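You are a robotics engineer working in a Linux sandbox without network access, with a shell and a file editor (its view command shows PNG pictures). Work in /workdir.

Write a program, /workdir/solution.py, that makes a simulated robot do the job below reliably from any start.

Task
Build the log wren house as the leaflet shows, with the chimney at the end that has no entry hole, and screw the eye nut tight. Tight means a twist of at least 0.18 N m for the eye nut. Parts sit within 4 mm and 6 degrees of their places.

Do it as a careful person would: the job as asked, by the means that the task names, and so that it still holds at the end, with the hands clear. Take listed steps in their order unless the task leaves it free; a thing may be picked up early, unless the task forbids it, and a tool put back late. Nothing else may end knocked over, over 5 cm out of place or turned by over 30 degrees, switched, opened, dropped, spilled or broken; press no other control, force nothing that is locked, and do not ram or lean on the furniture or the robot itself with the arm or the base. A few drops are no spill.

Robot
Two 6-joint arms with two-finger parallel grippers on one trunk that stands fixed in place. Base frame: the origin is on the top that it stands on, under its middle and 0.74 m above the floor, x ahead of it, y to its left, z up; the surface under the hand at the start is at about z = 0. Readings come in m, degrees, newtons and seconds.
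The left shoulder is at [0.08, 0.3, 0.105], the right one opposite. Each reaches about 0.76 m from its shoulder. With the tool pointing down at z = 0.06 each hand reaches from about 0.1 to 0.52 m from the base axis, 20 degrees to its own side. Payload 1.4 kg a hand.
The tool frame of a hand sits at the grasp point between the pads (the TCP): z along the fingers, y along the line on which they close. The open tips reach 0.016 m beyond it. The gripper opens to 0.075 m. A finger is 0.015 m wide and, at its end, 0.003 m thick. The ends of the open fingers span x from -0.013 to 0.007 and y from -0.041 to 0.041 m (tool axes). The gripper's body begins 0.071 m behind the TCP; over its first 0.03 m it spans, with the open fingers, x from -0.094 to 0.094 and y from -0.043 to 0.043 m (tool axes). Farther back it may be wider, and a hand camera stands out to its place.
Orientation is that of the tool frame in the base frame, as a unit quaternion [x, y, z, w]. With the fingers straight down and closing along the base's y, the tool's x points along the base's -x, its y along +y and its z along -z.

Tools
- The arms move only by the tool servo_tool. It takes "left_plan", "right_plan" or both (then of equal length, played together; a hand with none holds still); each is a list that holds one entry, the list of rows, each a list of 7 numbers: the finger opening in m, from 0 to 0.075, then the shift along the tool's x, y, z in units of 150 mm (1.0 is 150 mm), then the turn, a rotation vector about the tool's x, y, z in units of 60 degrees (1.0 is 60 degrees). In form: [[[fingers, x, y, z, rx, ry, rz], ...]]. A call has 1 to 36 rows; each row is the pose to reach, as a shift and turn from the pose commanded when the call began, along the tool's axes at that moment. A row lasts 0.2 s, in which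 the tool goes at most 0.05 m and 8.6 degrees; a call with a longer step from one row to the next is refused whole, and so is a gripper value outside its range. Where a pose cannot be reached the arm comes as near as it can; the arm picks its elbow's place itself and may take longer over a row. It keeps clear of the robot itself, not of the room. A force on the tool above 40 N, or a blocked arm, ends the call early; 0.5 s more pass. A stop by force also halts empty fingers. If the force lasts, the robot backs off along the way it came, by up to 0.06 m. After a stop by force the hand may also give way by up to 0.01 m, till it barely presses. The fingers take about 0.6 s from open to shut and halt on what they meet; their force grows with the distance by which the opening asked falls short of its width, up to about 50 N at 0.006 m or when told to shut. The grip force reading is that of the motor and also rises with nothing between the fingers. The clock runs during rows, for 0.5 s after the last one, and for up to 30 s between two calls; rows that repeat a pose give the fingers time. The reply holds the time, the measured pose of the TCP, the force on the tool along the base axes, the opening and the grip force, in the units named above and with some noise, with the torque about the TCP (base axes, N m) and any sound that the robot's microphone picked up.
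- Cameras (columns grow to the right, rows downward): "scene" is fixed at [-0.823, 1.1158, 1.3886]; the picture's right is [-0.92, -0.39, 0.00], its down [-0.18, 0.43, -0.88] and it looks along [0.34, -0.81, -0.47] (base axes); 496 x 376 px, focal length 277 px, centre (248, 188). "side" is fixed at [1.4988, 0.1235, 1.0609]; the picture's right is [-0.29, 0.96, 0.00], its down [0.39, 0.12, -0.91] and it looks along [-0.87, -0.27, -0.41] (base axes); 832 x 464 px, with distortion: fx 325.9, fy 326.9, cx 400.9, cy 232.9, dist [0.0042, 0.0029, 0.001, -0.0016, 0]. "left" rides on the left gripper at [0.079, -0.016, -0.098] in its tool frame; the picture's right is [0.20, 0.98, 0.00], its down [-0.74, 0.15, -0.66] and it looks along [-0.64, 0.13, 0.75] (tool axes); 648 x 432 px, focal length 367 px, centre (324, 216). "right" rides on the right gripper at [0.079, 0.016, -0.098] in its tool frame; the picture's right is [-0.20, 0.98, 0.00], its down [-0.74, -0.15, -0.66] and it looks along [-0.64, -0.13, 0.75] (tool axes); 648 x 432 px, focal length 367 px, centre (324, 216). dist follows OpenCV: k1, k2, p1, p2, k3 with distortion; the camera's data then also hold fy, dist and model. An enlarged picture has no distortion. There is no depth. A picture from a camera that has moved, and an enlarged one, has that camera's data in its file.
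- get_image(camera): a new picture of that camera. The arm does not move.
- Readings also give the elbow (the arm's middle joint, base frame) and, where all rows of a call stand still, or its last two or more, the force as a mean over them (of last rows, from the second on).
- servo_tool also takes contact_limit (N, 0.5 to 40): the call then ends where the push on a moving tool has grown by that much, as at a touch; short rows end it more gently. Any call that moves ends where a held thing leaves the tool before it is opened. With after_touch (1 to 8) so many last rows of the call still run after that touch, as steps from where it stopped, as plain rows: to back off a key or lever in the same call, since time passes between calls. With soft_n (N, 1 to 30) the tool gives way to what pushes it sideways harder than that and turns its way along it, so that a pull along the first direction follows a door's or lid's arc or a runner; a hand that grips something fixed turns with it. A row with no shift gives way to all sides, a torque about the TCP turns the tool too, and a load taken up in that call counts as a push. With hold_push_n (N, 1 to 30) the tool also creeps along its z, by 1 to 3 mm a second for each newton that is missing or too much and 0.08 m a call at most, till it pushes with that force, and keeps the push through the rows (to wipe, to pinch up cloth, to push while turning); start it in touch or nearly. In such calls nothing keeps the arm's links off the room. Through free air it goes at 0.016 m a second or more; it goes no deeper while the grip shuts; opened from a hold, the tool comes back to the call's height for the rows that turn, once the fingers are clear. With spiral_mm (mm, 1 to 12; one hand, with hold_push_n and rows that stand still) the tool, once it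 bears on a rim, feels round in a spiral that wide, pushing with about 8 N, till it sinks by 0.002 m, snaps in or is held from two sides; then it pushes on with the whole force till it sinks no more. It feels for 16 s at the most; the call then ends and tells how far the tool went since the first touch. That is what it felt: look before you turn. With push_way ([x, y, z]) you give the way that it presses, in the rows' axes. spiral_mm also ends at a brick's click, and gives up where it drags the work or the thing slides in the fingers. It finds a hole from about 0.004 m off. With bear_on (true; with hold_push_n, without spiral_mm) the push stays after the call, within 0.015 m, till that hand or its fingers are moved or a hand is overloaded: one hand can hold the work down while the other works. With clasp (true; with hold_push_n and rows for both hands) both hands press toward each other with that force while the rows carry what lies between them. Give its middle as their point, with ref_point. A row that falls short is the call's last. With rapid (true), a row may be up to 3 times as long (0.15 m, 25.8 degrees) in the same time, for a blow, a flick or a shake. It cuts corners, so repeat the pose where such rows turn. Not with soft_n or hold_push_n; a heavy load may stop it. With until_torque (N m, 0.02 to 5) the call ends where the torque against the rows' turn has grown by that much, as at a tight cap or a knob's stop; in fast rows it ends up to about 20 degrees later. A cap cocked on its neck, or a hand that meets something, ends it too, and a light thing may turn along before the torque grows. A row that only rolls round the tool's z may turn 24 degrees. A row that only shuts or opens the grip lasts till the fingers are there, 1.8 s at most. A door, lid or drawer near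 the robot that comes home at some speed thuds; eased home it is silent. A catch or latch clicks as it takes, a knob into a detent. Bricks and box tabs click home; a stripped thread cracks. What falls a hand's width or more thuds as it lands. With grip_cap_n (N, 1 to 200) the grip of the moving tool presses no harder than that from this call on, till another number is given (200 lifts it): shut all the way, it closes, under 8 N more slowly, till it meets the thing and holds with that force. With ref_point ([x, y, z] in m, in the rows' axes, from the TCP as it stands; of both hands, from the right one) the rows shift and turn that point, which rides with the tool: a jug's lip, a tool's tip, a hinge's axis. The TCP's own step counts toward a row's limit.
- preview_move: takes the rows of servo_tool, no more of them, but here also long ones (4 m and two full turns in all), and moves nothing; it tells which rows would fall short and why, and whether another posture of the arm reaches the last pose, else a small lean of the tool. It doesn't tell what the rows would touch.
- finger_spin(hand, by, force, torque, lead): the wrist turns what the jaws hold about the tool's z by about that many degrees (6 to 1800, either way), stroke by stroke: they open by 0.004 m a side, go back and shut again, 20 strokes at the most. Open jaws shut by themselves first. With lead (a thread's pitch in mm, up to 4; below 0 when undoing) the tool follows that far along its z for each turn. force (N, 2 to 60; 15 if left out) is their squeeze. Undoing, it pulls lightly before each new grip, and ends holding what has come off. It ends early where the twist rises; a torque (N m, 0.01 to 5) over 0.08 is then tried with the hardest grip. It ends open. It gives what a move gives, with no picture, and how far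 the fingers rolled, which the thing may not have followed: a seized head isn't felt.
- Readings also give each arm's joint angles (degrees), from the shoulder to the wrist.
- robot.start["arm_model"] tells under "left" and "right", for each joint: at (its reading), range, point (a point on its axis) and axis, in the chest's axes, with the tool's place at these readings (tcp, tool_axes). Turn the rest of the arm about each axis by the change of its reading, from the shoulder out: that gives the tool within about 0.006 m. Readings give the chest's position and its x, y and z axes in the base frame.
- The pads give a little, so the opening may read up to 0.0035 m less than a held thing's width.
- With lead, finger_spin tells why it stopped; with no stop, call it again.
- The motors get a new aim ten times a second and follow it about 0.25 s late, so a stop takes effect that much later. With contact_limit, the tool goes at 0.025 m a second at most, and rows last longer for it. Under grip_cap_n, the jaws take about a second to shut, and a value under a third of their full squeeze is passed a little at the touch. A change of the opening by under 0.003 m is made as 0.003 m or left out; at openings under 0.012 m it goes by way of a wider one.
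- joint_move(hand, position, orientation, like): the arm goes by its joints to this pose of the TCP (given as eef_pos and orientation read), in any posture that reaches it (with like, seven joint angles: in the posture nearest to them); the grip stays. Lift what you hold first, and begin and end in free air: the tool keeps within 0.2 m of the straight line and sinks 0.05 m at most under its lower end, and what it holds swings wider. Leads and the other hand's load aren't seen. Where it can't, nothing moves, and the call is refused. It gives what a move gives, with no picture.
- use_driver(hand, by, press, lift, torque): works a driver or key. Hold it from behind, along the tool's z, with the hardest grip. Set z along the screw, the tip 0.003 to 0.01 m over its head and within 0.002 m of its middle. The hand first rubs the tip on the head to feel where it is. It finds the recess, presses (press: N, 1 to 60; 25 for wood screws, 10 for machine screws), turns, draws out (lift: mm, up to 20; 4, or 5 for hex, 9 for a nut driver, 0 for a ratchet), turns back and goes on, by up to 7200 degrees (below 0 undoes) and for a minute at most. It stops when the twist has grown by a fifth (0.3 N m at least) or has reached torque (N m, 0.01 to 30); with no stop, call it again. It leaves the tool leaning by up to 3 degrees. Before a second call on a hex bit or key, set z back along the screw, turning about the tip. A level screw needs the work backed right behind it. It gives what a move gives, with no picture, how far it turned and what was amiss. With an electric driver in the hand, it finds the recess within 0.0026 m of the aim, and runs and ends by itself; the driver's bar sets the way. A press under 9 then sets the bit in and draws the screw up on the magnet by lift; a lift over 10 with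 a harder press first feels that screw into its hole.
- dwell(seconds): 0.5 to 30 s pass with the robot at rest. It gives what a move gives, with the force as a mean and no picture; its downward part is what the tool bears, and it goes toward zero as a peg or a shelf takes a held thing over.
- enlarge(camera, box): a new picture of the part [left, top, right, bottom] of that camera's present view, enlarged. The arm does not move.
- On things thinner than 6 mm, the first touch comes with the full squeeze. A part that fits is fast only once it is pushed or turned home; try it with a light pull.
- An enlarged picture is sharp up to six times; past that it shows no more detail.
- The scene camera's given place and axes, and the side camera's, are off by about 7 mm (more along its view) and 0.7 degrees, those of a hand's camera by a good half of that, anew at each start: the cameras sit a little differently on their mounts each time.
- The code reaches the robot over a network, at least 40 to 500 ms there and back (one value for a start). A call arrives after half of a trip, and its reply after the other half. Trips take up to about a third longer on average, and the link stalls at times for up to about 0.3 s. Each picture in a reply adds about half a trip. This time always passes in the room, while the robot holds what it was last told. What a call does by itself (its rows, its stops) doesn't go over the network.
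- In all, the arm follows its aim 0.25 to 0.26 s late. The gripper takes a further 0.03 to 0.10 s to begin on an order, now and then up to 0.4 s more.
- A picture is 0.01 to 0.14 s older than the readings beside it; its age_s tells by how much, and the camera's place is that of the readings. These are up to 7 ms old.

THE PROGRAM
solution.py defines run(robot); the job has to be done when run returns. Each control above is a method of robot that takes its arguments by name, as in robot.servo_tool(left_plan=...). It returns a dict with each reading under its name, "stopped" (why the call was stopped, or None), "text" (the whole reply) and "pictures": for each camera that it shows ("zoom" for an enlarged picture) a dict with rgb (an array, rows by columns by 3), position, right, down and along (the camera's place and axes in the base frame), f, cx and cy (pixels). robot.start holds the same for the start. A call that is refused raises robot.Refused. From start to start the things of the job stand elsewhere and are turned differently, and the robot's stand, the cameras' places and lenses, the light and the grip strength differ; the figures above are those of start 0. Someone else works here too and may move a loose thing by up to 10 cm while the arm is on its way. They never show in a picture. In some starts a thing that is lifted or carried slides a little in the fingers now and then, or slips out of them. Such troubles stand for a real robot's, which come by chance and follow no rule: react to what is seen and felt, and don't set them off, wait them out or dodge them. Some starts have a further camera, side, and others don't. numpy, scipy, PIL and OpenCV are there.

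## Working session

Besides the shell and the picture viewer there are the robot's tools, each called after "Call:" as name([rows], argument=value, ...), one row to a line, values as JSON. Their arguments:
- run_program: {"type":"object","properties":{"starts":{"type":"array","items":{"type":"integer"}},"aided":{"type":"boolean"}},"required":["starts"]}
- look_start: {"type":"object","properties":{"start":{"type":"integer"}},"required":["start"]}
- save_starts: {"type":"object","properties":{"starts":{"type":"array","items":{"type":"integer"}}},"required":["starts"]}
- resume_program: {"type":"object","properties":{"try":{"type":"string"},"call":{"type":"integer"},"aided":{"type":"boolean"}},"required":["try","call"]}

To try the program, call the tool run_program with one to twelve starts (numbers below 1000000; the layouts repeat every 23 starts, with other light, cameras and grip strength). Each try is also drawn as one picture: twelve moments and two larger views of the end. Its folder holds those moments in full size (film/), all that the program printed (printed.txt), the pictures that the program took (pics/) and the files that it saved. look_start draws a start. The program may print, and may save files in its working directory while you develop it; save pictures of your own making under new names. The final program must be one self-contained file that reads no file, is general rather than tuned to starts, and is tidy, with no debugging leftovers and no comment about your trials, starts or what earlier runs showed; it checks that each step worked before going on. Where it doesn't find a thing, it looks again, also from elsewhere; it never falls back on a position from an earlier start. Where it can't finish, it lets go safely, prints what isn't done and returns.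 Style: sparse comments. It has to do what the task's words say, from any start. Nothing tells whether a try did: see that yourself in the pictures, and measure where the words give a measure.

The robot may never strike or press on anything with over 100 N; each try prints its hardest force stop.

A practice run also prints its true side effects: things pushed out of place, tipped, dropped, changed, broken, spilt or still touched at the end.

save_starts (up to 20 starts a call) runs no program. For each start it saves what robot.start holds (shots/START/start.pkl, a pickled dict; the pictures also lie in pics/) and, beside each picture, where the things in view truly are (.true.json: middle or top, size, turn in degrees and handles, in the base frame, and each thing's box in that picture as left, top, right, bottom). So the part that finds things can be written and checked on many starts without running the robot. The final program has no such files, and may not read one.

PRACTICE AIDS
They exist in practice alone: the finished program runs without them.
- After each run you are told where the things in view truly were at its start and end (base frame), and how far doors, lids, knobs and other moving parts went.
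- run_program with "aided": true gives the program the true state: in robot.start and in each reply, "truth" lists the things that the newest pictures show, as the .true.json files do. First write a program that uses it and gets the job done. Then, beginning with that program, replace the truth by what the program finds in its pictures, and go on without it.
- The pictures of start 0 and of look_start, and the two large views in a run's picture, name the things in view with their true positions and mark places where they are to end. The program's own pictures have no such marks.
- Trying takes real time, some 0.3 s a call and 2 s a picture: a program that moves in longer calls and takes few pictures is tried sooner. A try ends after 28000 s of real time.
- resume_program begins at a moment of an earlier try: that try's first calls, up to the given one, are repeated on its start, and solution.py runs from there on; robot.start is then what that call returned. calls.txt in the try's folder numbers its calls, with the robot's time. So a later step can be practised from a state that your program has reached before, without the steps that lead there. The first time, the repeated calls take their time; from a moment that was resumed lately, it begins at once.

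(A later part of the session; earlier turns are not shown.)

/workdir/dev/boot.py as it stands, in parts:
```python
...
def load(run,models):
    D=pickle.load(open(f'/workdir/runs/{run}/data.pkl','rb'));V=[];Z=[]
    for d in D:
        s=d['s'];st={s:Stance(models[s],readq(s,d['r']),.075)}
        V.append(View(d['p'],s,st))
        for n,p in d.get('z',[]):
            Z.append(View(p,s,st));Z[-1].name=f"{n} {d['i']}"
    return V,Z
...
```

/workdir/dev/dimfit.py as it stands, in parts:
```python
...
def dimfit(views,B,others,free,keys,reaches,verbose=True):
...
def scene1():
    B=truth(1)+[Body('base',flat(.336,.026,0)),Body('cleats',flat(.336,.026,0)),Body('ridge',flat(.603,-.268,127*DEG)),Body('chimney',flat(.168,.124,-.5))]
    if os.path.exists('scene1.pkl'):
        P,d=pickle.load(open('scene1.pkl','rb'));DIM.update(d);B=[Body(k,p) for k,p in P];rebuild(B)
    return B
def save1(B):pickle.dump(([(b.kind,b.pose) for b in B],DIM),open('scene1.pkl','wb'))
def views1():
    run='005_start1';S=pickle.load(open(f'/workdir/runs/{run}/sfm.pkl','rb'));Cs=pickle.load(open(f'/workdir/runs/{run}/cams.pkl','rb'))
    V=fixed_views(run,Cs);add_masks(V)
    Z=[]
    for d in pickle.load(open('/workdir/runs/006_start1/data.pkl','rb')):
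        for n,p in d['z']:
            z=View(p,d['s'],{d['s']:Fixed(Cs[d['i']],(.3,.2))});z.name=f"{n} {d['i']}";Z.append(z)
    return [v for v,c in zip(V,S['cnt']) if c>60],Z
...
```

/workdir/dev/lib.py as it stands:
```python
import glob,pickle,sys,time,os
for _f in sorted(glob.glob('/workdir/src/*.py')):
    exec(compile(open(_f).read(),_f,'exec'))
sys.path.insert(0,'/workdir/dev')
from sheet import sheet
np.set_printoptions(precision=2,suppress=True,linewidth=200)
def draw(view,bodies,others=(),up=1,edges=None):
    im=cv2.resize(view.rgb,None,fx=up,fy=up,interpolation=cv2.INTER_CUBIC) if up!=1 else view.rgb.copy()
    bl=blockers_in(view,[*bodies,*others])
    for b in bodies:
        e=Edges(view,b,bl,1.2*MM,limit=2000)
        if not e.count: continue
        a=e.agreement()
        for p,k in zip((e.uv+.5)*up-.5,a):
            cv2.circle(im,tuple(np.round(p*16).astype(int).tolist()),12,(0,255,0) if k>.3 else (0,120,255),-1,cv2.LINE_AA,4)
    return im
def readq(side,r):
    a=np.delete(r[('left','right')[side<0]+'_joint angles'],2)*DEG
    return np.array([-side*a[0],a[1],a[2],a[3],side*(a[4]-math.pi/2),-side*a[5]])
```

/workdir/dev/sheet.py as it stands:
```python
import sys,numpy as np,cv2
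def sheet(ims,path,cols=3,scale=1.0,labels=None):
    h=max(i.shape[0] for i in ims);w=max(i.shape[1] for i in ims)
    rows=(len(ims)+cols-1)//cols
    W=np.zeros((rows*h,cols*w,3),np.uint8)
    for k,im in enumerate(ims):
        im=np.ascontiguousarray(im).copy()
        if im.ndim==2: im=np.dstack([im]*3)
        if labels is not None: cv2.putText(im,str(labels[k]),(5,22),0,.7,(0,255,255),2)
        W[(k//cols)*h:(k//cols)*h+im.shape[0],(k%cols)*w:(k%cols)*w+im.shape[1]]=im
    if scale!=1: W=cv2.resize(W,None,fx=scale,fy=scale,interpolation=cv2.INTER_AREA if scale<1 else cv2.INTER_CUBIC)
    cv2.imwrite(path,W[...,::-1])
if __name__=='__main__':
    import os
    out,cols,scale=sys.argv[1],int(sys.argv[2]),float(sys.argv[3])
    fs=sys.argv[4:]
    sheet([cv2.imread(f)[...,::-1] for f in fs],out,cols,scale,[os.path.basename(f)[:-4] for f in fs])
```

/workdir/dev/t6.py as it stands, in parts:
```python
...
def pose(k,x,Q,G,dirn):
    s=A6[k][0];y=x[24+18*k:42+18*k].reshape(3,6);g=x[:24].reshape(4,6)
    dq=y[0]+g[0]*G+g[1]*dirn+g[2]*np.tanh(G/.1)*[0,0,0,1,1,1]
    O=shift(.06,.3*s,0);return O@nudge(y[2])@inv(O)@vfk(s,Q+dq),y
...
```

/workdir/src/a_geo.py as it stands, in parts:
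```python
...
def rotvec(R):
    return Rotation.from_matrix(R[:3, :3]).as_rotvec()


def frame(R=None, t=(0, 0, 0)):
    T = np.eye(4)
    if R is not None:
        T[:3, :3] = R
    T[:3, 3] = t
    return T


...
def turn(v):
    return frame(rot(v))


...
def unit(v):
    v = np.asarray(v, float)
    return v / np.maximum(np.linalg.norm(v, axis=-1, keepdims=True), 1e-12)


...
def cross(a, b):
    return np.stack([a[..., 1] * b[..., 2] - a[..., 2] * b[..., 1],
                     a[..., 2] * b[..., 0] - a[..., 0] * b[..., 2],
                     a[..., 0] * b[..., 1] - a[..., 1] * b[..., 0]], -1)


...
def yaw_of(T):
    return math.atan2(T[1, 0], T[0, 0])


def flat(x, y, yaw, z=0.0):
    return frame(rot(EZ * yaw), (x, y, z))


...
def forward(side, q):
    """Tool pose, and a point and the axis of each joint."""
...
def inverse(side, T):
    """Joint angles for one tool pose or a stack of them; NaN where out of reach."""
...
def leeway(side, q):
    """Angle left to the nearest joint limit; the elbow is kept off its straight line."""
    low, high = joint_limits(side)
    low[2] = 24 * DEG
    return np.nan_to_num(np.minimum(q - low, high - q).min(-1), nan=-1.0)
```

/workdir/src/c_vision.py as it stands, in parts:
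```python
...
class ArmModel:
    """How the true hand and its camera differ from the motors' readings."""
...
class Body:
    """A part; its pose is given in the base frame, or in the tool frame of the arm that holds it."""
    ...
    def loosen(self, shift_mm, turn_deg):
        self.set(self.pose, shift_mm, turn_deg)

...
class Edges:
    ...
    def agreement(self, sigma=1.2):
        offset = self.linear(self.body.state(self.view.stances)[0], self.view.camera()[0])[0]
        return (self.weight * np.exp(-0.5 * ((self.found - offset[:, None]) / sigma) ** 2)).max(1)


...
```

View /workdir/v/a.png

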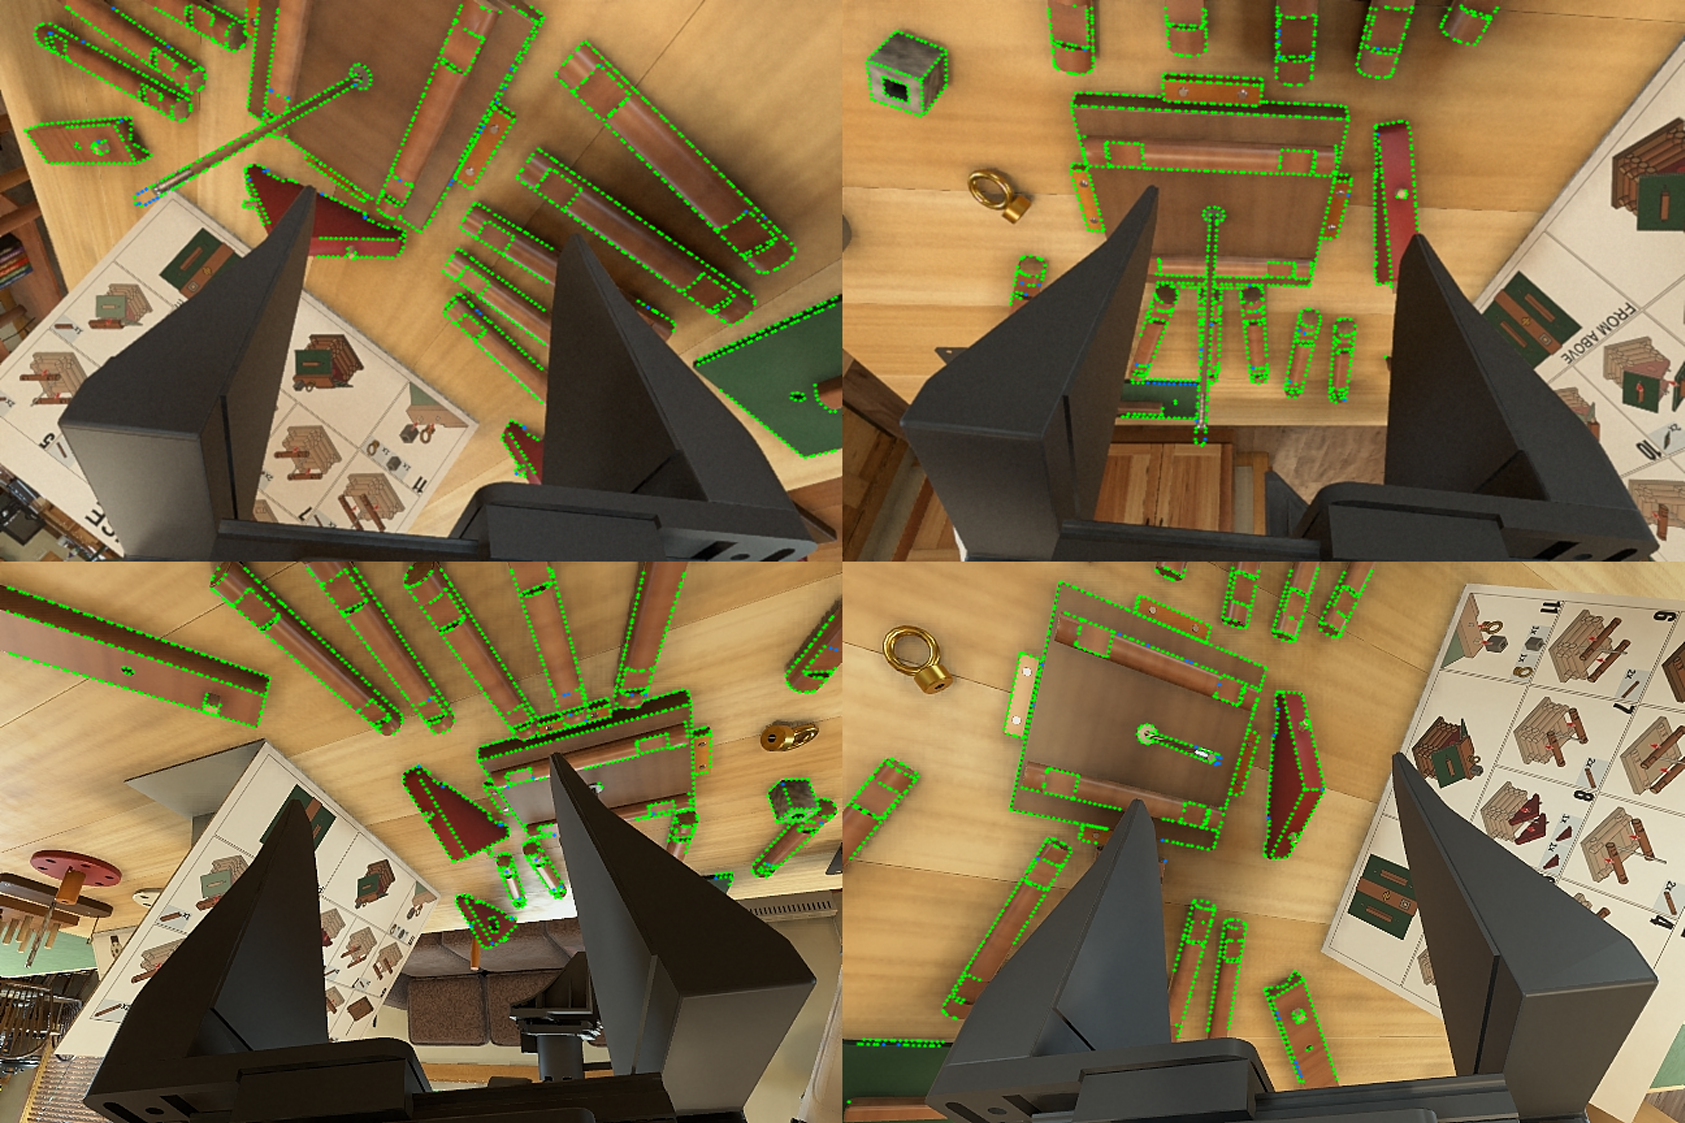

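```bash
cd /workdir/dev; cat > t7.py <<'E'
from dimfit import *
V,Z=views1();B=scene1();DIM['rod_z']=181
if not any(b.kind=='nut' for b in B):
    best=(0,)
    for yaw in (110,125,140):
      for dx in(-5,5):
        for dy in(-5,5):
          b=Body('nut',flat(.188+dx*MM,.019+dy*MM,yaw*DEG,.01)@turn(EY*100*DEG)@turn(EZ*90*DEG));b.loosen(5,15)
          E=fit(V[::3],[b],[b.var],others=B,reaches=(6,3,2));a=np.mean(np.concatenate([e.agreement() for e in E]))
          if a>best[0]:best=(a,b)
    print(best[0]);B.append(best[1])
def go(kinds,names,keys,reaches,sig=(2,2),full=False):
    A=[b for b in B if b.kind in kinds];z=[v for v in Z if v.name.split()[0] in names]
    for b in A:b.loosen(*(sig if full else([sig[0],sig[0],.01],[.01,.01,sig[1]])))
    fit(z,B,[v.stances[v.side].var for v in z],reaches=(2,1))
    dimfit(V+z,A,[b for b in B if b not in A],[b.var for b in A]+[v.stances[v.side].var for v in z],keys.split(),reaches)
    for b in A:
        if b.kind!='log':print('  ',b.kind,b.pose[:3,3]*1e3,round(yaw_of(b.pose)/DEG,2),b.pose[2,:3])
go(['nut'],['nut'],'collar_r collar_h ring_z ring_r wire',(3,2,1.5,1,.7),(3,10),True)
go(['log'],['logend','logend2'],'log_l log_w log_h log_e notch_c notch_w floor',(1.5,1,.7))
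go(['base'],['sill','sill2','rod'],'base_x base_y base_z sill_z sill_c rod_r rod_z washer',(4,3,2,1))
go(['entry','plain'],['gable','egable'],'gable_l gable_t eave apex peg_s peg_r peg_l entry_z entry_r',(2,1.5,1))
go(['roof'],['roof','roof2'],'roof_l roof_w roof_t handle_l handle_w handle_z hole_c hole_r hole_y handle_y',(2,1.5,1))
go(['ridge'],['ridge'],'ridge_l ridge_w ridge_h ridge_v ridge_f ridge_r stub_x stub_w stub_z',(2,1.5,1))
go(['chimney'],['ch'],'chimney_w chimney_h flue',(2,1.5,1))
save1(B)
N={z.name:z for z in Z}
sheet([draw(N[n],B) for n in('nut 60','nut 75','logend 36','logend2 0','rod 18','sill 34','gable 83','egable 0','ridge 16','ridge 64','roof2 64','ch 27')],'/workdir/v/a.png',3,1)
E
time OMP_NUM_THREADS=1 python3 t7.py
```

```text
0.746246382605061
agree 0.803 collar_r=10.50(0.02), collar_h=10.81(0.05), ring_z=26.44(0.04), ring_r=13.45(0.02), wire=3.07(0.01)
   nut [193.04  15.17  12.49] -131.98 [ 0.    0.97 -0.23]
agree 0.846 log_l=79.95(0.02), log_w=10.29(0.01), log_h=10.42(0.04), log_e=2.41(0.02), notch_c=55.01(0.02), notch_w=22.53(0.02), floor=5.31(0.02)
agree 0.841 base_x=84.65(0.02), base_y=84.44(0.02), base_z=14.84(0.04), sill_z=16.29(0.04), sill_c=54.88(0.03), rod_r=2.75(0.02), rod_z=179.97(0.11), washer=7.95(0.08)
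   base [335.1   25.12   0.02] 0.01 [-0. -0.  1.]
agree 0.878 gable_l=79.47(0.07), gable_t=10.21(0.02), eave=12.37(0.11), apex=68.21(0.07), peg_s=59.17(0.08), peg_r=3.10(0.05), peg_l=11.18(0.14), entry_z=30.62(0.15), entry_r=13.91(0.08)
   entry [568.46 364.38   0.  ] -77.56 [-0.  0.  1.]
   plain [471.83  22.11   0.01] -75.72 [-0.  0.  1.]
agree 0.841 roof_l=90.09(0.06), roof_w=52.58(0.04), roof_t=5.54(0.09), handle_l=79.26(0.17), handle_w=13.41(0.19), handle_z=21.33(0.21), hole_c=55.21(0.11), hole_r=3.88(0.08), hole_y=0.18(0.11), handle_y=0.00(0.08)
   roof [298.85 388.75   0.  ] -5.39 [ 0. -0.  1.]
   roof [ 224.25 -322.8     0.01] 177.31 [-0.  0.  1.]
agree 0.914 ridge_l=92.70(0.09), ridge_w=20.58(0.03), ridge_h=19.11(0.08), ridge_v=12.49(0.25), ridge_f=18.48(0.39), ridge_r=3.64(0.13), stub_x=57.96(0.13), stub_w=9.68(0.11), stub_z=31.03(0.14)
   ridge [ 604.36 -268.39    0.  ] 127.0 [-0.  0.  1.]
agree 0.731 chimney_w=24.35(0.02), chimney_h=33.30(0.05), flue=11.50(1.50)
   chimney [166.84 125.03   0.  ] -22.53 [0. 0. 1.]
real	0m31.406s
user	0m31.156s
sys	0m0.207s
```

View /workdir/v/a.png

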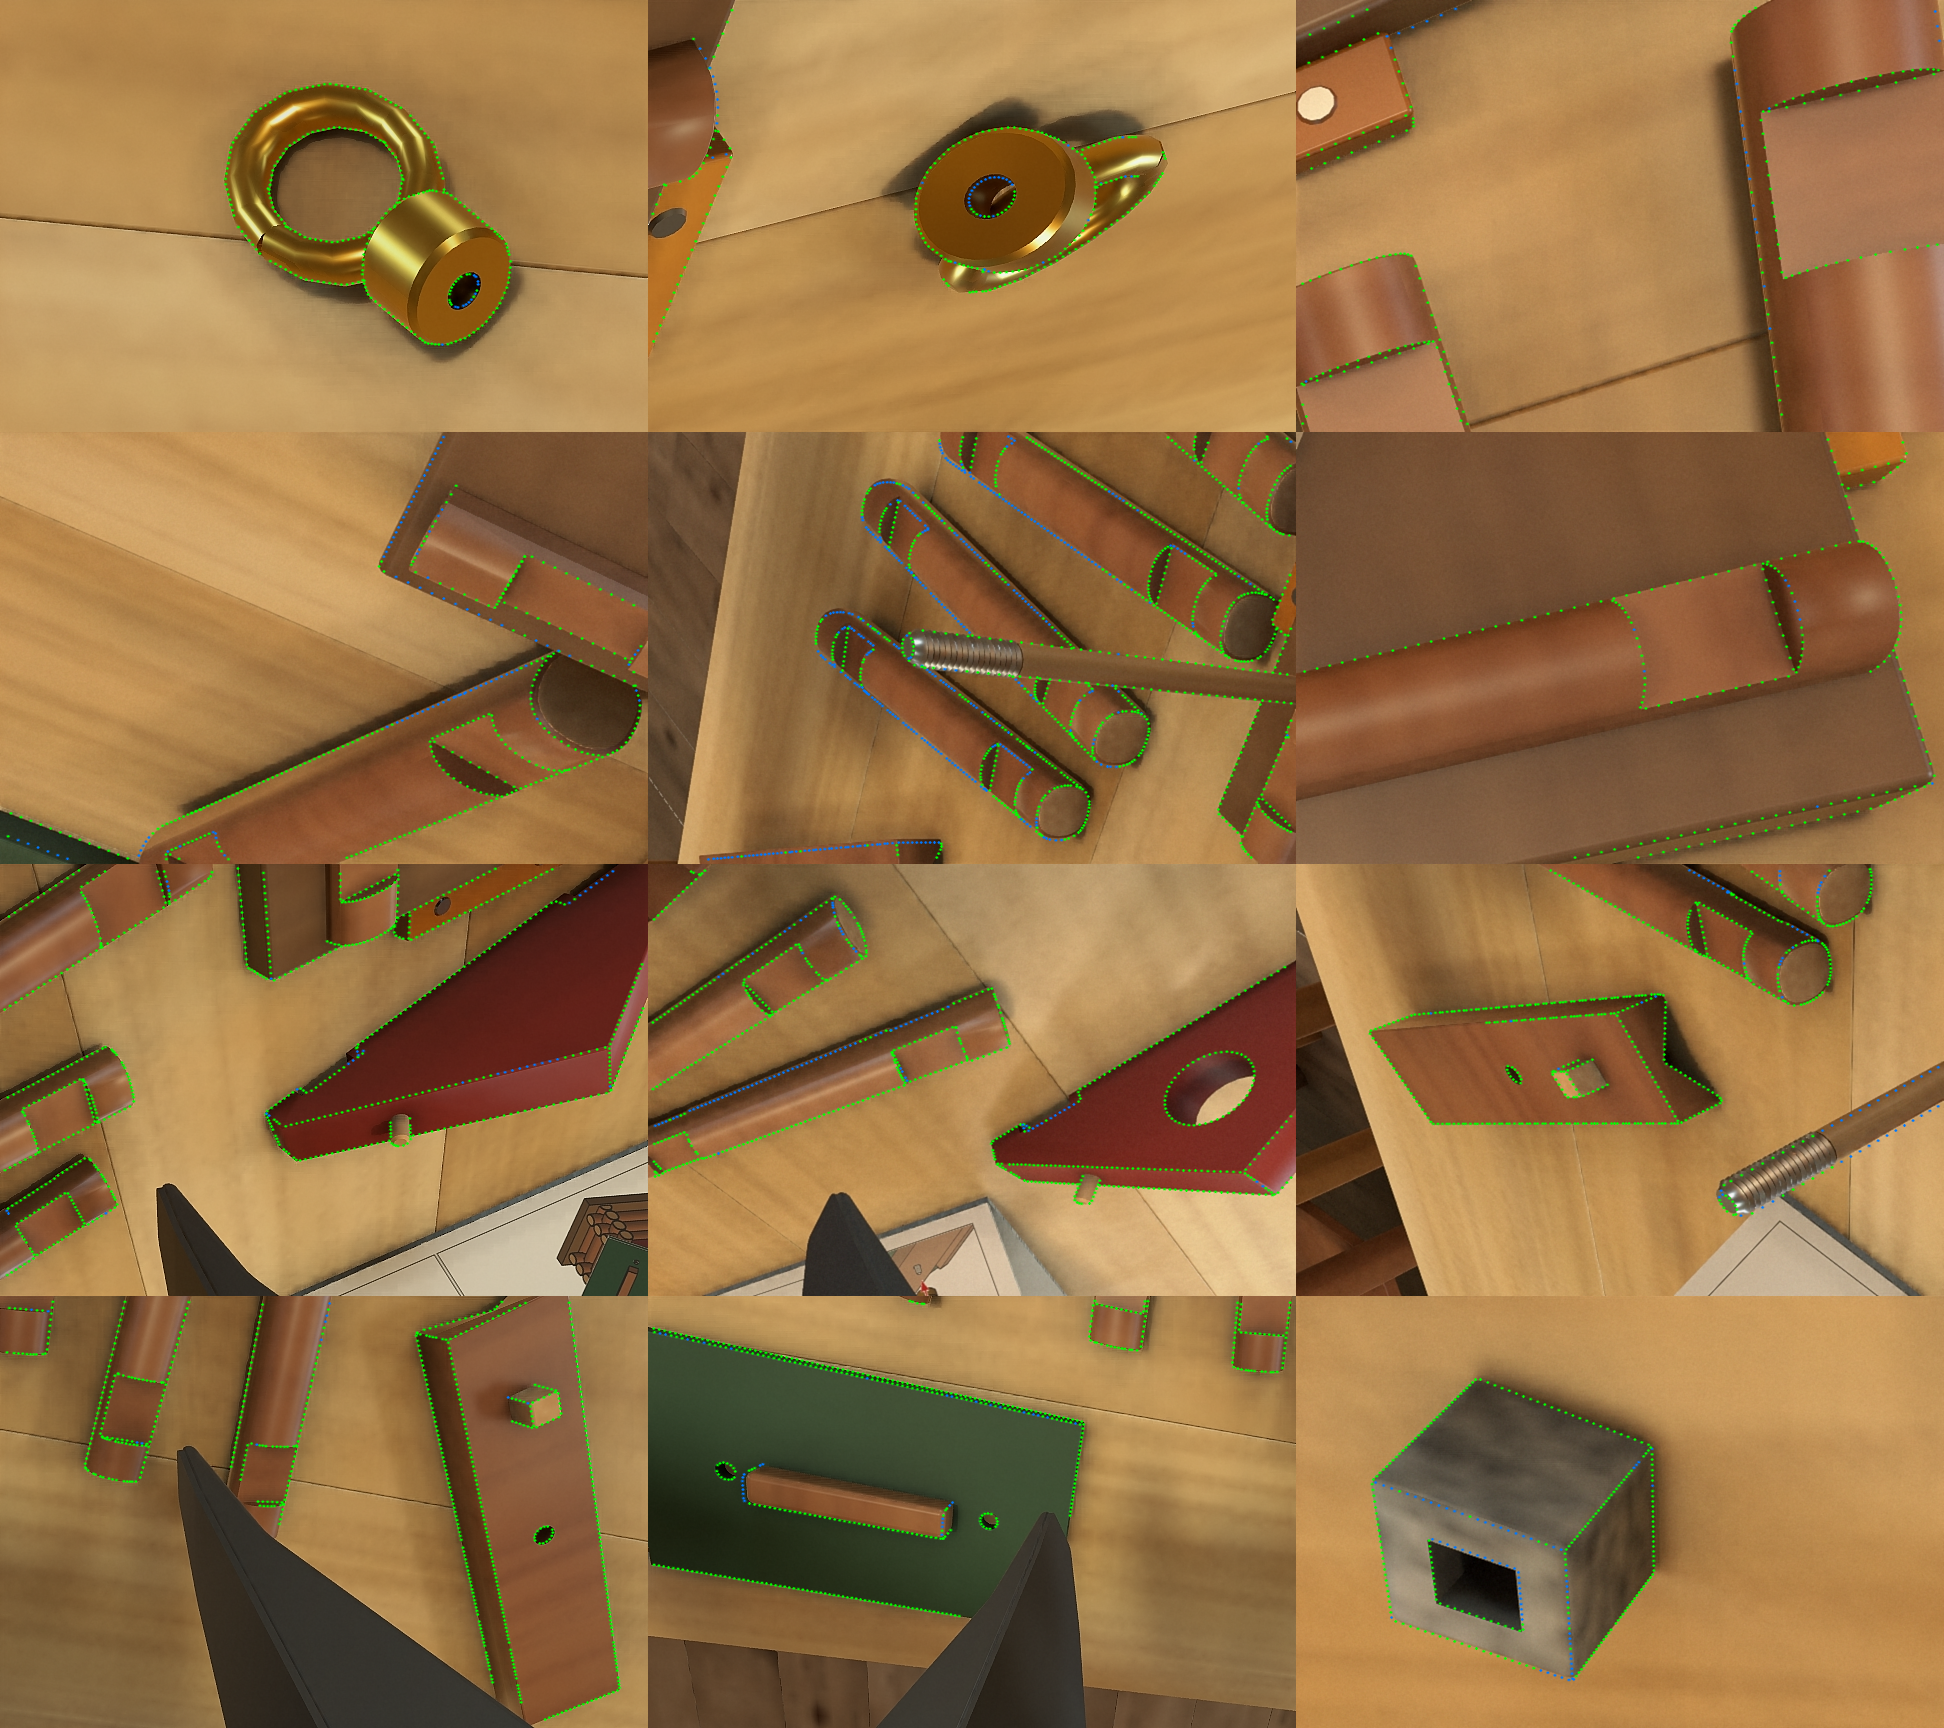

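```bash
cd /workdir/dev; cat > gen2.py <<'E'
from lib import *
rng=np.random.default_rng(1)
def lookposes(s,target,dist):
    m=ArmModel(s);out=[]
    for k in range(20000):
        d=unit(rng.normal(size=3));pos=target-d*dist
        r=unit(np.cross(d,rng.normal(size=3)));C=frame(np.c_[r,np.cross(d,r),d],pos)@turn(-EX*12*DEG)
        T=C@inv(m.camera);q=inverse(s,T)
        if leeway(s,q)>8*DEG and T[2,3]>.26 and pos[2]>.26 and s*T[1,3]>-.0 and .15<T[0,3]<.52 and s*pos[1]>0: out.append((T,q,d))
    return out
L=[]
for s in(1,-1):
    # arm s is shown, arm -s looks
    mid=np.array([.37,.09*s,.33]);obs=lookposes(-s,mid,.27)
    seen=[];cands=[]
    for k in range(6000):
        z=unit(rng.normal(size=3));x=unit(np.cross(z,rng.normal(size=3)));T=frame(np.c_[x,np.cross(z,x),z],mid+z*.07);q=inverse(s,T)
        if leeway(s,q)>8*DEG and z[2]<.3 and forward(s,q)[1][3:,2].min()>.25:cands.append((T,q))
    print(len(obs),len(cands))
    want=[(1,0,0),(-1,0,0),(0,1,0),(0,-1,0),(0,0,-1),(1,1,-1),(-1,1,-1),(1,-1,-1),(-1,-1,-1),(1,1,.3),(-1,-1,.3)] if s==1 else[(1,0,0),(0,1,0),(0,0,-1),(-1,-1,-1)]
    for w in want:
        w=unit(w);sc,i,j=max(((T[:3,:3]@w)@o[2]-.02*abs(q[5])-.02*abs(o[1][5]),i,j) for i,(T,q) in enumerate(cands) for j,o in enumerate(obs[:150]))
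        L.append((s,cands[i][0],cands[i][1],obs[j][0],obs[j][1]));print(w,round(sc,2),cands[i][1]/DEG,obs[j][1]/DEG,obs[j][0][:3,3])
pickle.dump(L,open('grip_views.pkl','wb'))
E
python3 gen2.py
cat > /workdir/solution.py <<'E'
import sys,pickle;sys.path.insert(0,'/workdir/dev')
from lib import *
H={1:'left',-1:'right'}
def like(s,q):
    a=np.array([-s*q[0],q[1],0,q[2],q[3],s*q[4]+math.pi/2,-s*q[5]])/DEG;return a.tolist()
def run(robot):
    def jm(s,T):return robot.joint_move(hand=H[s],position=T[:3,3].tolist(),orientation=Rotation.from_matrix(T[:3,:3]).as_quat().tolist(),like=like(s,inverse(s,T)))
    def op(s,w):return robot.servo_tool(**{H[s]+'_plan':[[[w,0,0,0,0,0,0]]*3]})
    G=[];O=[]
    for s in(1,-1):
        for w in(.075,.06,.04,.021,.01,0,.075):
            op(s,w);r=robot.dwell(seconds=.5);p=robot.get_image(camera=H[s])['pictures'][H[s]]
            z=robot.enlarge(camera=H[s],box=[200,60,500,260])['pictures']['zoom']
            O.append(dict(s=s,r=r,p=p,z=z))
    up={s:frame(turn(-EY*60*DEG)[:3,:3]@np.diag([-1.,1,-1]),(.42,.3*s,.32)) for s in(1,-1)}
    for s in(1,-1):jm(s,up[s])
    for s,T,q,U,u in pickle.load(open('/workdir/dev/grip_views.pkl','rb')):
        try:
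            jm(-s,up[-s]);jm(s,T);jm(-s,U)
        except robot.Refused as e:print(str(e)[:100]);continue
        for w in(.075,.021):
            op(s,w);r=robot.dwell(seconds=.5);G.append(dict(s=-s,r=r,p=robot.get_image(camera=H[-s])['pictures'][H[-s]]))
        op(s,.075)
    pickle.dump((O,G),open('grip.pkl','wb'))
    for s in(1,-1):jm(s,up[s])
    s=1;C=frame(rot(EZ*-.3)@np.diag([-1.,1,-1]),(.3,.15,.1));jm(s,C);r=op(s,.03);J=[]
    qc=inverse(s,C);J.append((qc.copy(),r,robot.dwell(seconds=1)))
    def step(dq):
        nonlocal C,qc
        qc=qc+dq;N=forward(s,qc)[0];D=inv(C)@N;C=N
        r=robot.servo_tool(left_plan=[[[.03,*(D[:3,3]/.15),*(rotvec(D)/DEG/60)]]]);J.append((qc.copy(),r,robot.dwell(seconds=.6)))
    for k in range(2):
      for sg in[1]*10+[-1]*20+[1]*10:step(sg*np.array([.1,.1*(1-2*k),.1,.2,.2,.2])*DEG*(1+k))
    rng=np.random.default_rng(0)
    for k in range(60):step(rng.normal(size=6)*.6*DEG+.2*(J[0][0]-qc))
    pickle.dump(J,open('joints.pkl','wb'))
E
```

```text
524 722
[1. 0. 0.] 0.97 [-45.35   8.2   73.79  63.43  20.15  74.64] [15.17  9.41 76.83 54.68 77.91  1.4 ] [ 0.34 -0.05  0.33]
[-1.  0.  0.] 0.97 [-25.85   7.92  71.45  62.61  -9.09 -62.78] [ 62.05 -26.05 108.97  23.84 -15.27  12.46] [ 0.26 -0.    0.32]
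[0. 1. 0.] 1.0 [-39.4  -14.83 120.74 -23.92  20.76   0.56] [17.81 14.71 56.59 75.96 67.09 -5.73] [ 0.34 -0.05  0.35]
[ 0. -1.  0.] 0.93 [-50.16  10.99  81.83  68.79  57.17 108.32] [ 15.76   3.43 127.37 -64.87  72.26 -83.47] [ 0.42 -0.05  0.32]
[ 0.  0. -1.] 0.99 [-19.86  24.62  56.88  75.34 -74.51   2.38] [ 18.28  -3.06  88.32  41.72  65.34 -16.5 ] [ 0.34 -0.05  0.32]
[ 0.58  0.58 -0.58] 0.99 [-26.83 -11.   107.36   5.37 -44.23  38.52] [36.54 -1.69 63.45 65.53 26.99  1.97] [ 0.29 -0.03  0.37]
[-0.58  0.58 -0.58] 0.99 [-22.35   9.89  73.3   50.82 -49.55  -6.26] [ 70.71 -24.89 112.37  18.78 -30.86 -11.43] [ 0.26 -0.01  0.31]
[ 0.58 -0.58 -0.58] 0.95 [-25.7   -7.4  134.12 -54.72 -55.21 105.27] [52.99  5.06 47.51 76.46 -0.36  6.05] [ 0.27 -0.01  0.38]
[-0.58 -0.58 -0.58] 0.96 [-17.82  12.47  80.91  59.25 -59.49 -82.78] [ 62.05 -26.05 108.97  23.84 -15.27  12.46] [ 0.26 -0.    0.32]
[0.69 0.69 0.21] 0.99 [-45.66  20.68  55.24  75.96  37.56  27.87] [19.04 -9.09 98.99 27.7  63.42 -1.78] [ 0.33 -0.05  0.32]
[-0.69 -0.69  0.21] 0.96 [ -31.4     0.78   80.81   61.82   13.74 -108.33] [ 62.05 -26.05 108.97  23.84 -15.27  12.46] [ 0.26 -0.    0.32]
549 830
[1. 0. 0.] 0.97 [ 44.55   0.79  85.58  45.75 -17.13 -69.86] [-16.    11.95  67.93  65.06 -74.01  -8.24] [0.34 0.05 0.35]
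[0. 1. 0.] 0.91 [  49.08   10.92   76.58   72.6   -42.9  -104.34] [-15.64  -5.79 112.94  -6.18 -71.93 109.47] [0.42 0.05 0.34]
[ 0.  0. -1.] 0.99 [19.67 20.73 63.46 65.54 78.73 -6.44] [-15.88  -0.06  91.89  33.44 -74.46  -1.68] [0.34 0.05 0.32]
[-0.58 -0.58 -0.58] 0.99 [22.53 20.2  56.36 73.12 44.59 14.13] [-70.37 -18.8   98.31  34.52  30.21  10.29] [0.26 0.01 0.33]
```

Call:
run_program(starts=[1])

```text
start 1: the program ran to its end; ended at 553 s after 478 calls; force stops 0; side effects: none; picture: runs/008_start1/film.png
truly, at the start (base frame, m): notched log middle [0.155, 0.242, 0.011], turned -105.0 degrees; notched log middle [0.271, 0.212, 0.011], turned -100.0 degrees; notched log middle [0.322, 0.227, 0.011], turned -90.0 degrees; notched log middle [0.376, 0.213, 0.011], turned -86.0 degrees; notched log middle [0.149, -0.119, 0.011], turned 66.0 degrees; notched log middle [0.43, 0.221, 0.011], turned -91.0 degrees; notched log middle [0.485, 0.241, 0.011], turned -101.0 degrees; notched log middle [0.267, -0.157, 0.011], turned -107.0 degrees; notched log middle [0.479, -0.209, 0.011], turned -82.0 degrees; notched log middle [0.329, -0.159, 0.011], turned -91.0 degrees; notched log middle [0.377, -0.158, 0.011], turned -84.0 degrees; notched log middle [0.429, -0.195, 0.011], turned -89.0 degrees; entry gable middle [0.568, 0.364, 0.035], turned -78.0 degrees; plain gable middle [0.472, 0.022, 0.035], turned -76.0 degrees; roof board middle [0.299, 0.388, 0.011], turned -95.0 degrees; roof board middle [0.224, -0.323, 0.011], turned 87.0 degrees
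truly, at the end (base frame, m): notched log middle [0.155, 0.242, 0.011], turned -105.0 degrees; notched log middle [0.271, 0.212, 0.011], turned -100.0 degrees; notched log middle [0.322, 0.227, 0.011], turned -90.0 degrees; notched log middle [0.376, 0.213, 0.011], turned -86.0 degrees; notched log middle [0.149, -0.119, 0.011], turned 66.0 degrees; notched log middle [0.43, 0.221, 0.011], turned -91.0 degrees; notched log middle [0.485, 0.241, 0.011], turned -101.0 degrees; notched log middle [0.267, -0.157, 0.011], turned -107.0 degrees; notched log middle [0.479, -0.209, 0.011], turned -82.0 degrees; notched log middle [0.329, -0.159, 0.011], turned -91.0 degrees; notched log middle [0.377, -0.158, 0.011], turned -84.0 degrees; notched log middle [0.429, -0.195, 0.011], turned -89.0 degrees; entry gable middle [0.568, 0.364, 0.035], turned -78.0 degrees; plain gable middle [0.472, 0.022, 0.035], turned -76.0 degrees; roof board middle [0.299, 0.388, 0.011], turned -95.0 degrees; roof board middle [0.224, -0.323, 0.011], turned 87.0 degrees
it found no way there; nothing moved
it found no way there; nothing moved
```

```bash
cd /workdir/dev; python3 - <<'E'
from lib import *
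O,G=pickle.load(open('/workdir/runs/008_start1/grip.pkl','rb'))
print(len(G),[o['r'][('left','right')[o['s']<0]+'_grip_width'] for o in O])
sheet([g['p']['rgb'] for g in G[1::2]],'/workdir/v/a.png',4,.75,range(1,99,2))
sheet([o['p']['rgb'] for o in O[:6]]+[o['z']['rgb'] for o in O[:6]],'/workdir/v/b.png',3,.9)
E
```

```text
26 [0.075, 0.0601, 0.04, 0.0211, 0.01, 0.0, 0.075, 0.075, 0.0601, 0.04, 0.0211, 0.01, 0.0, 0.0746]
```

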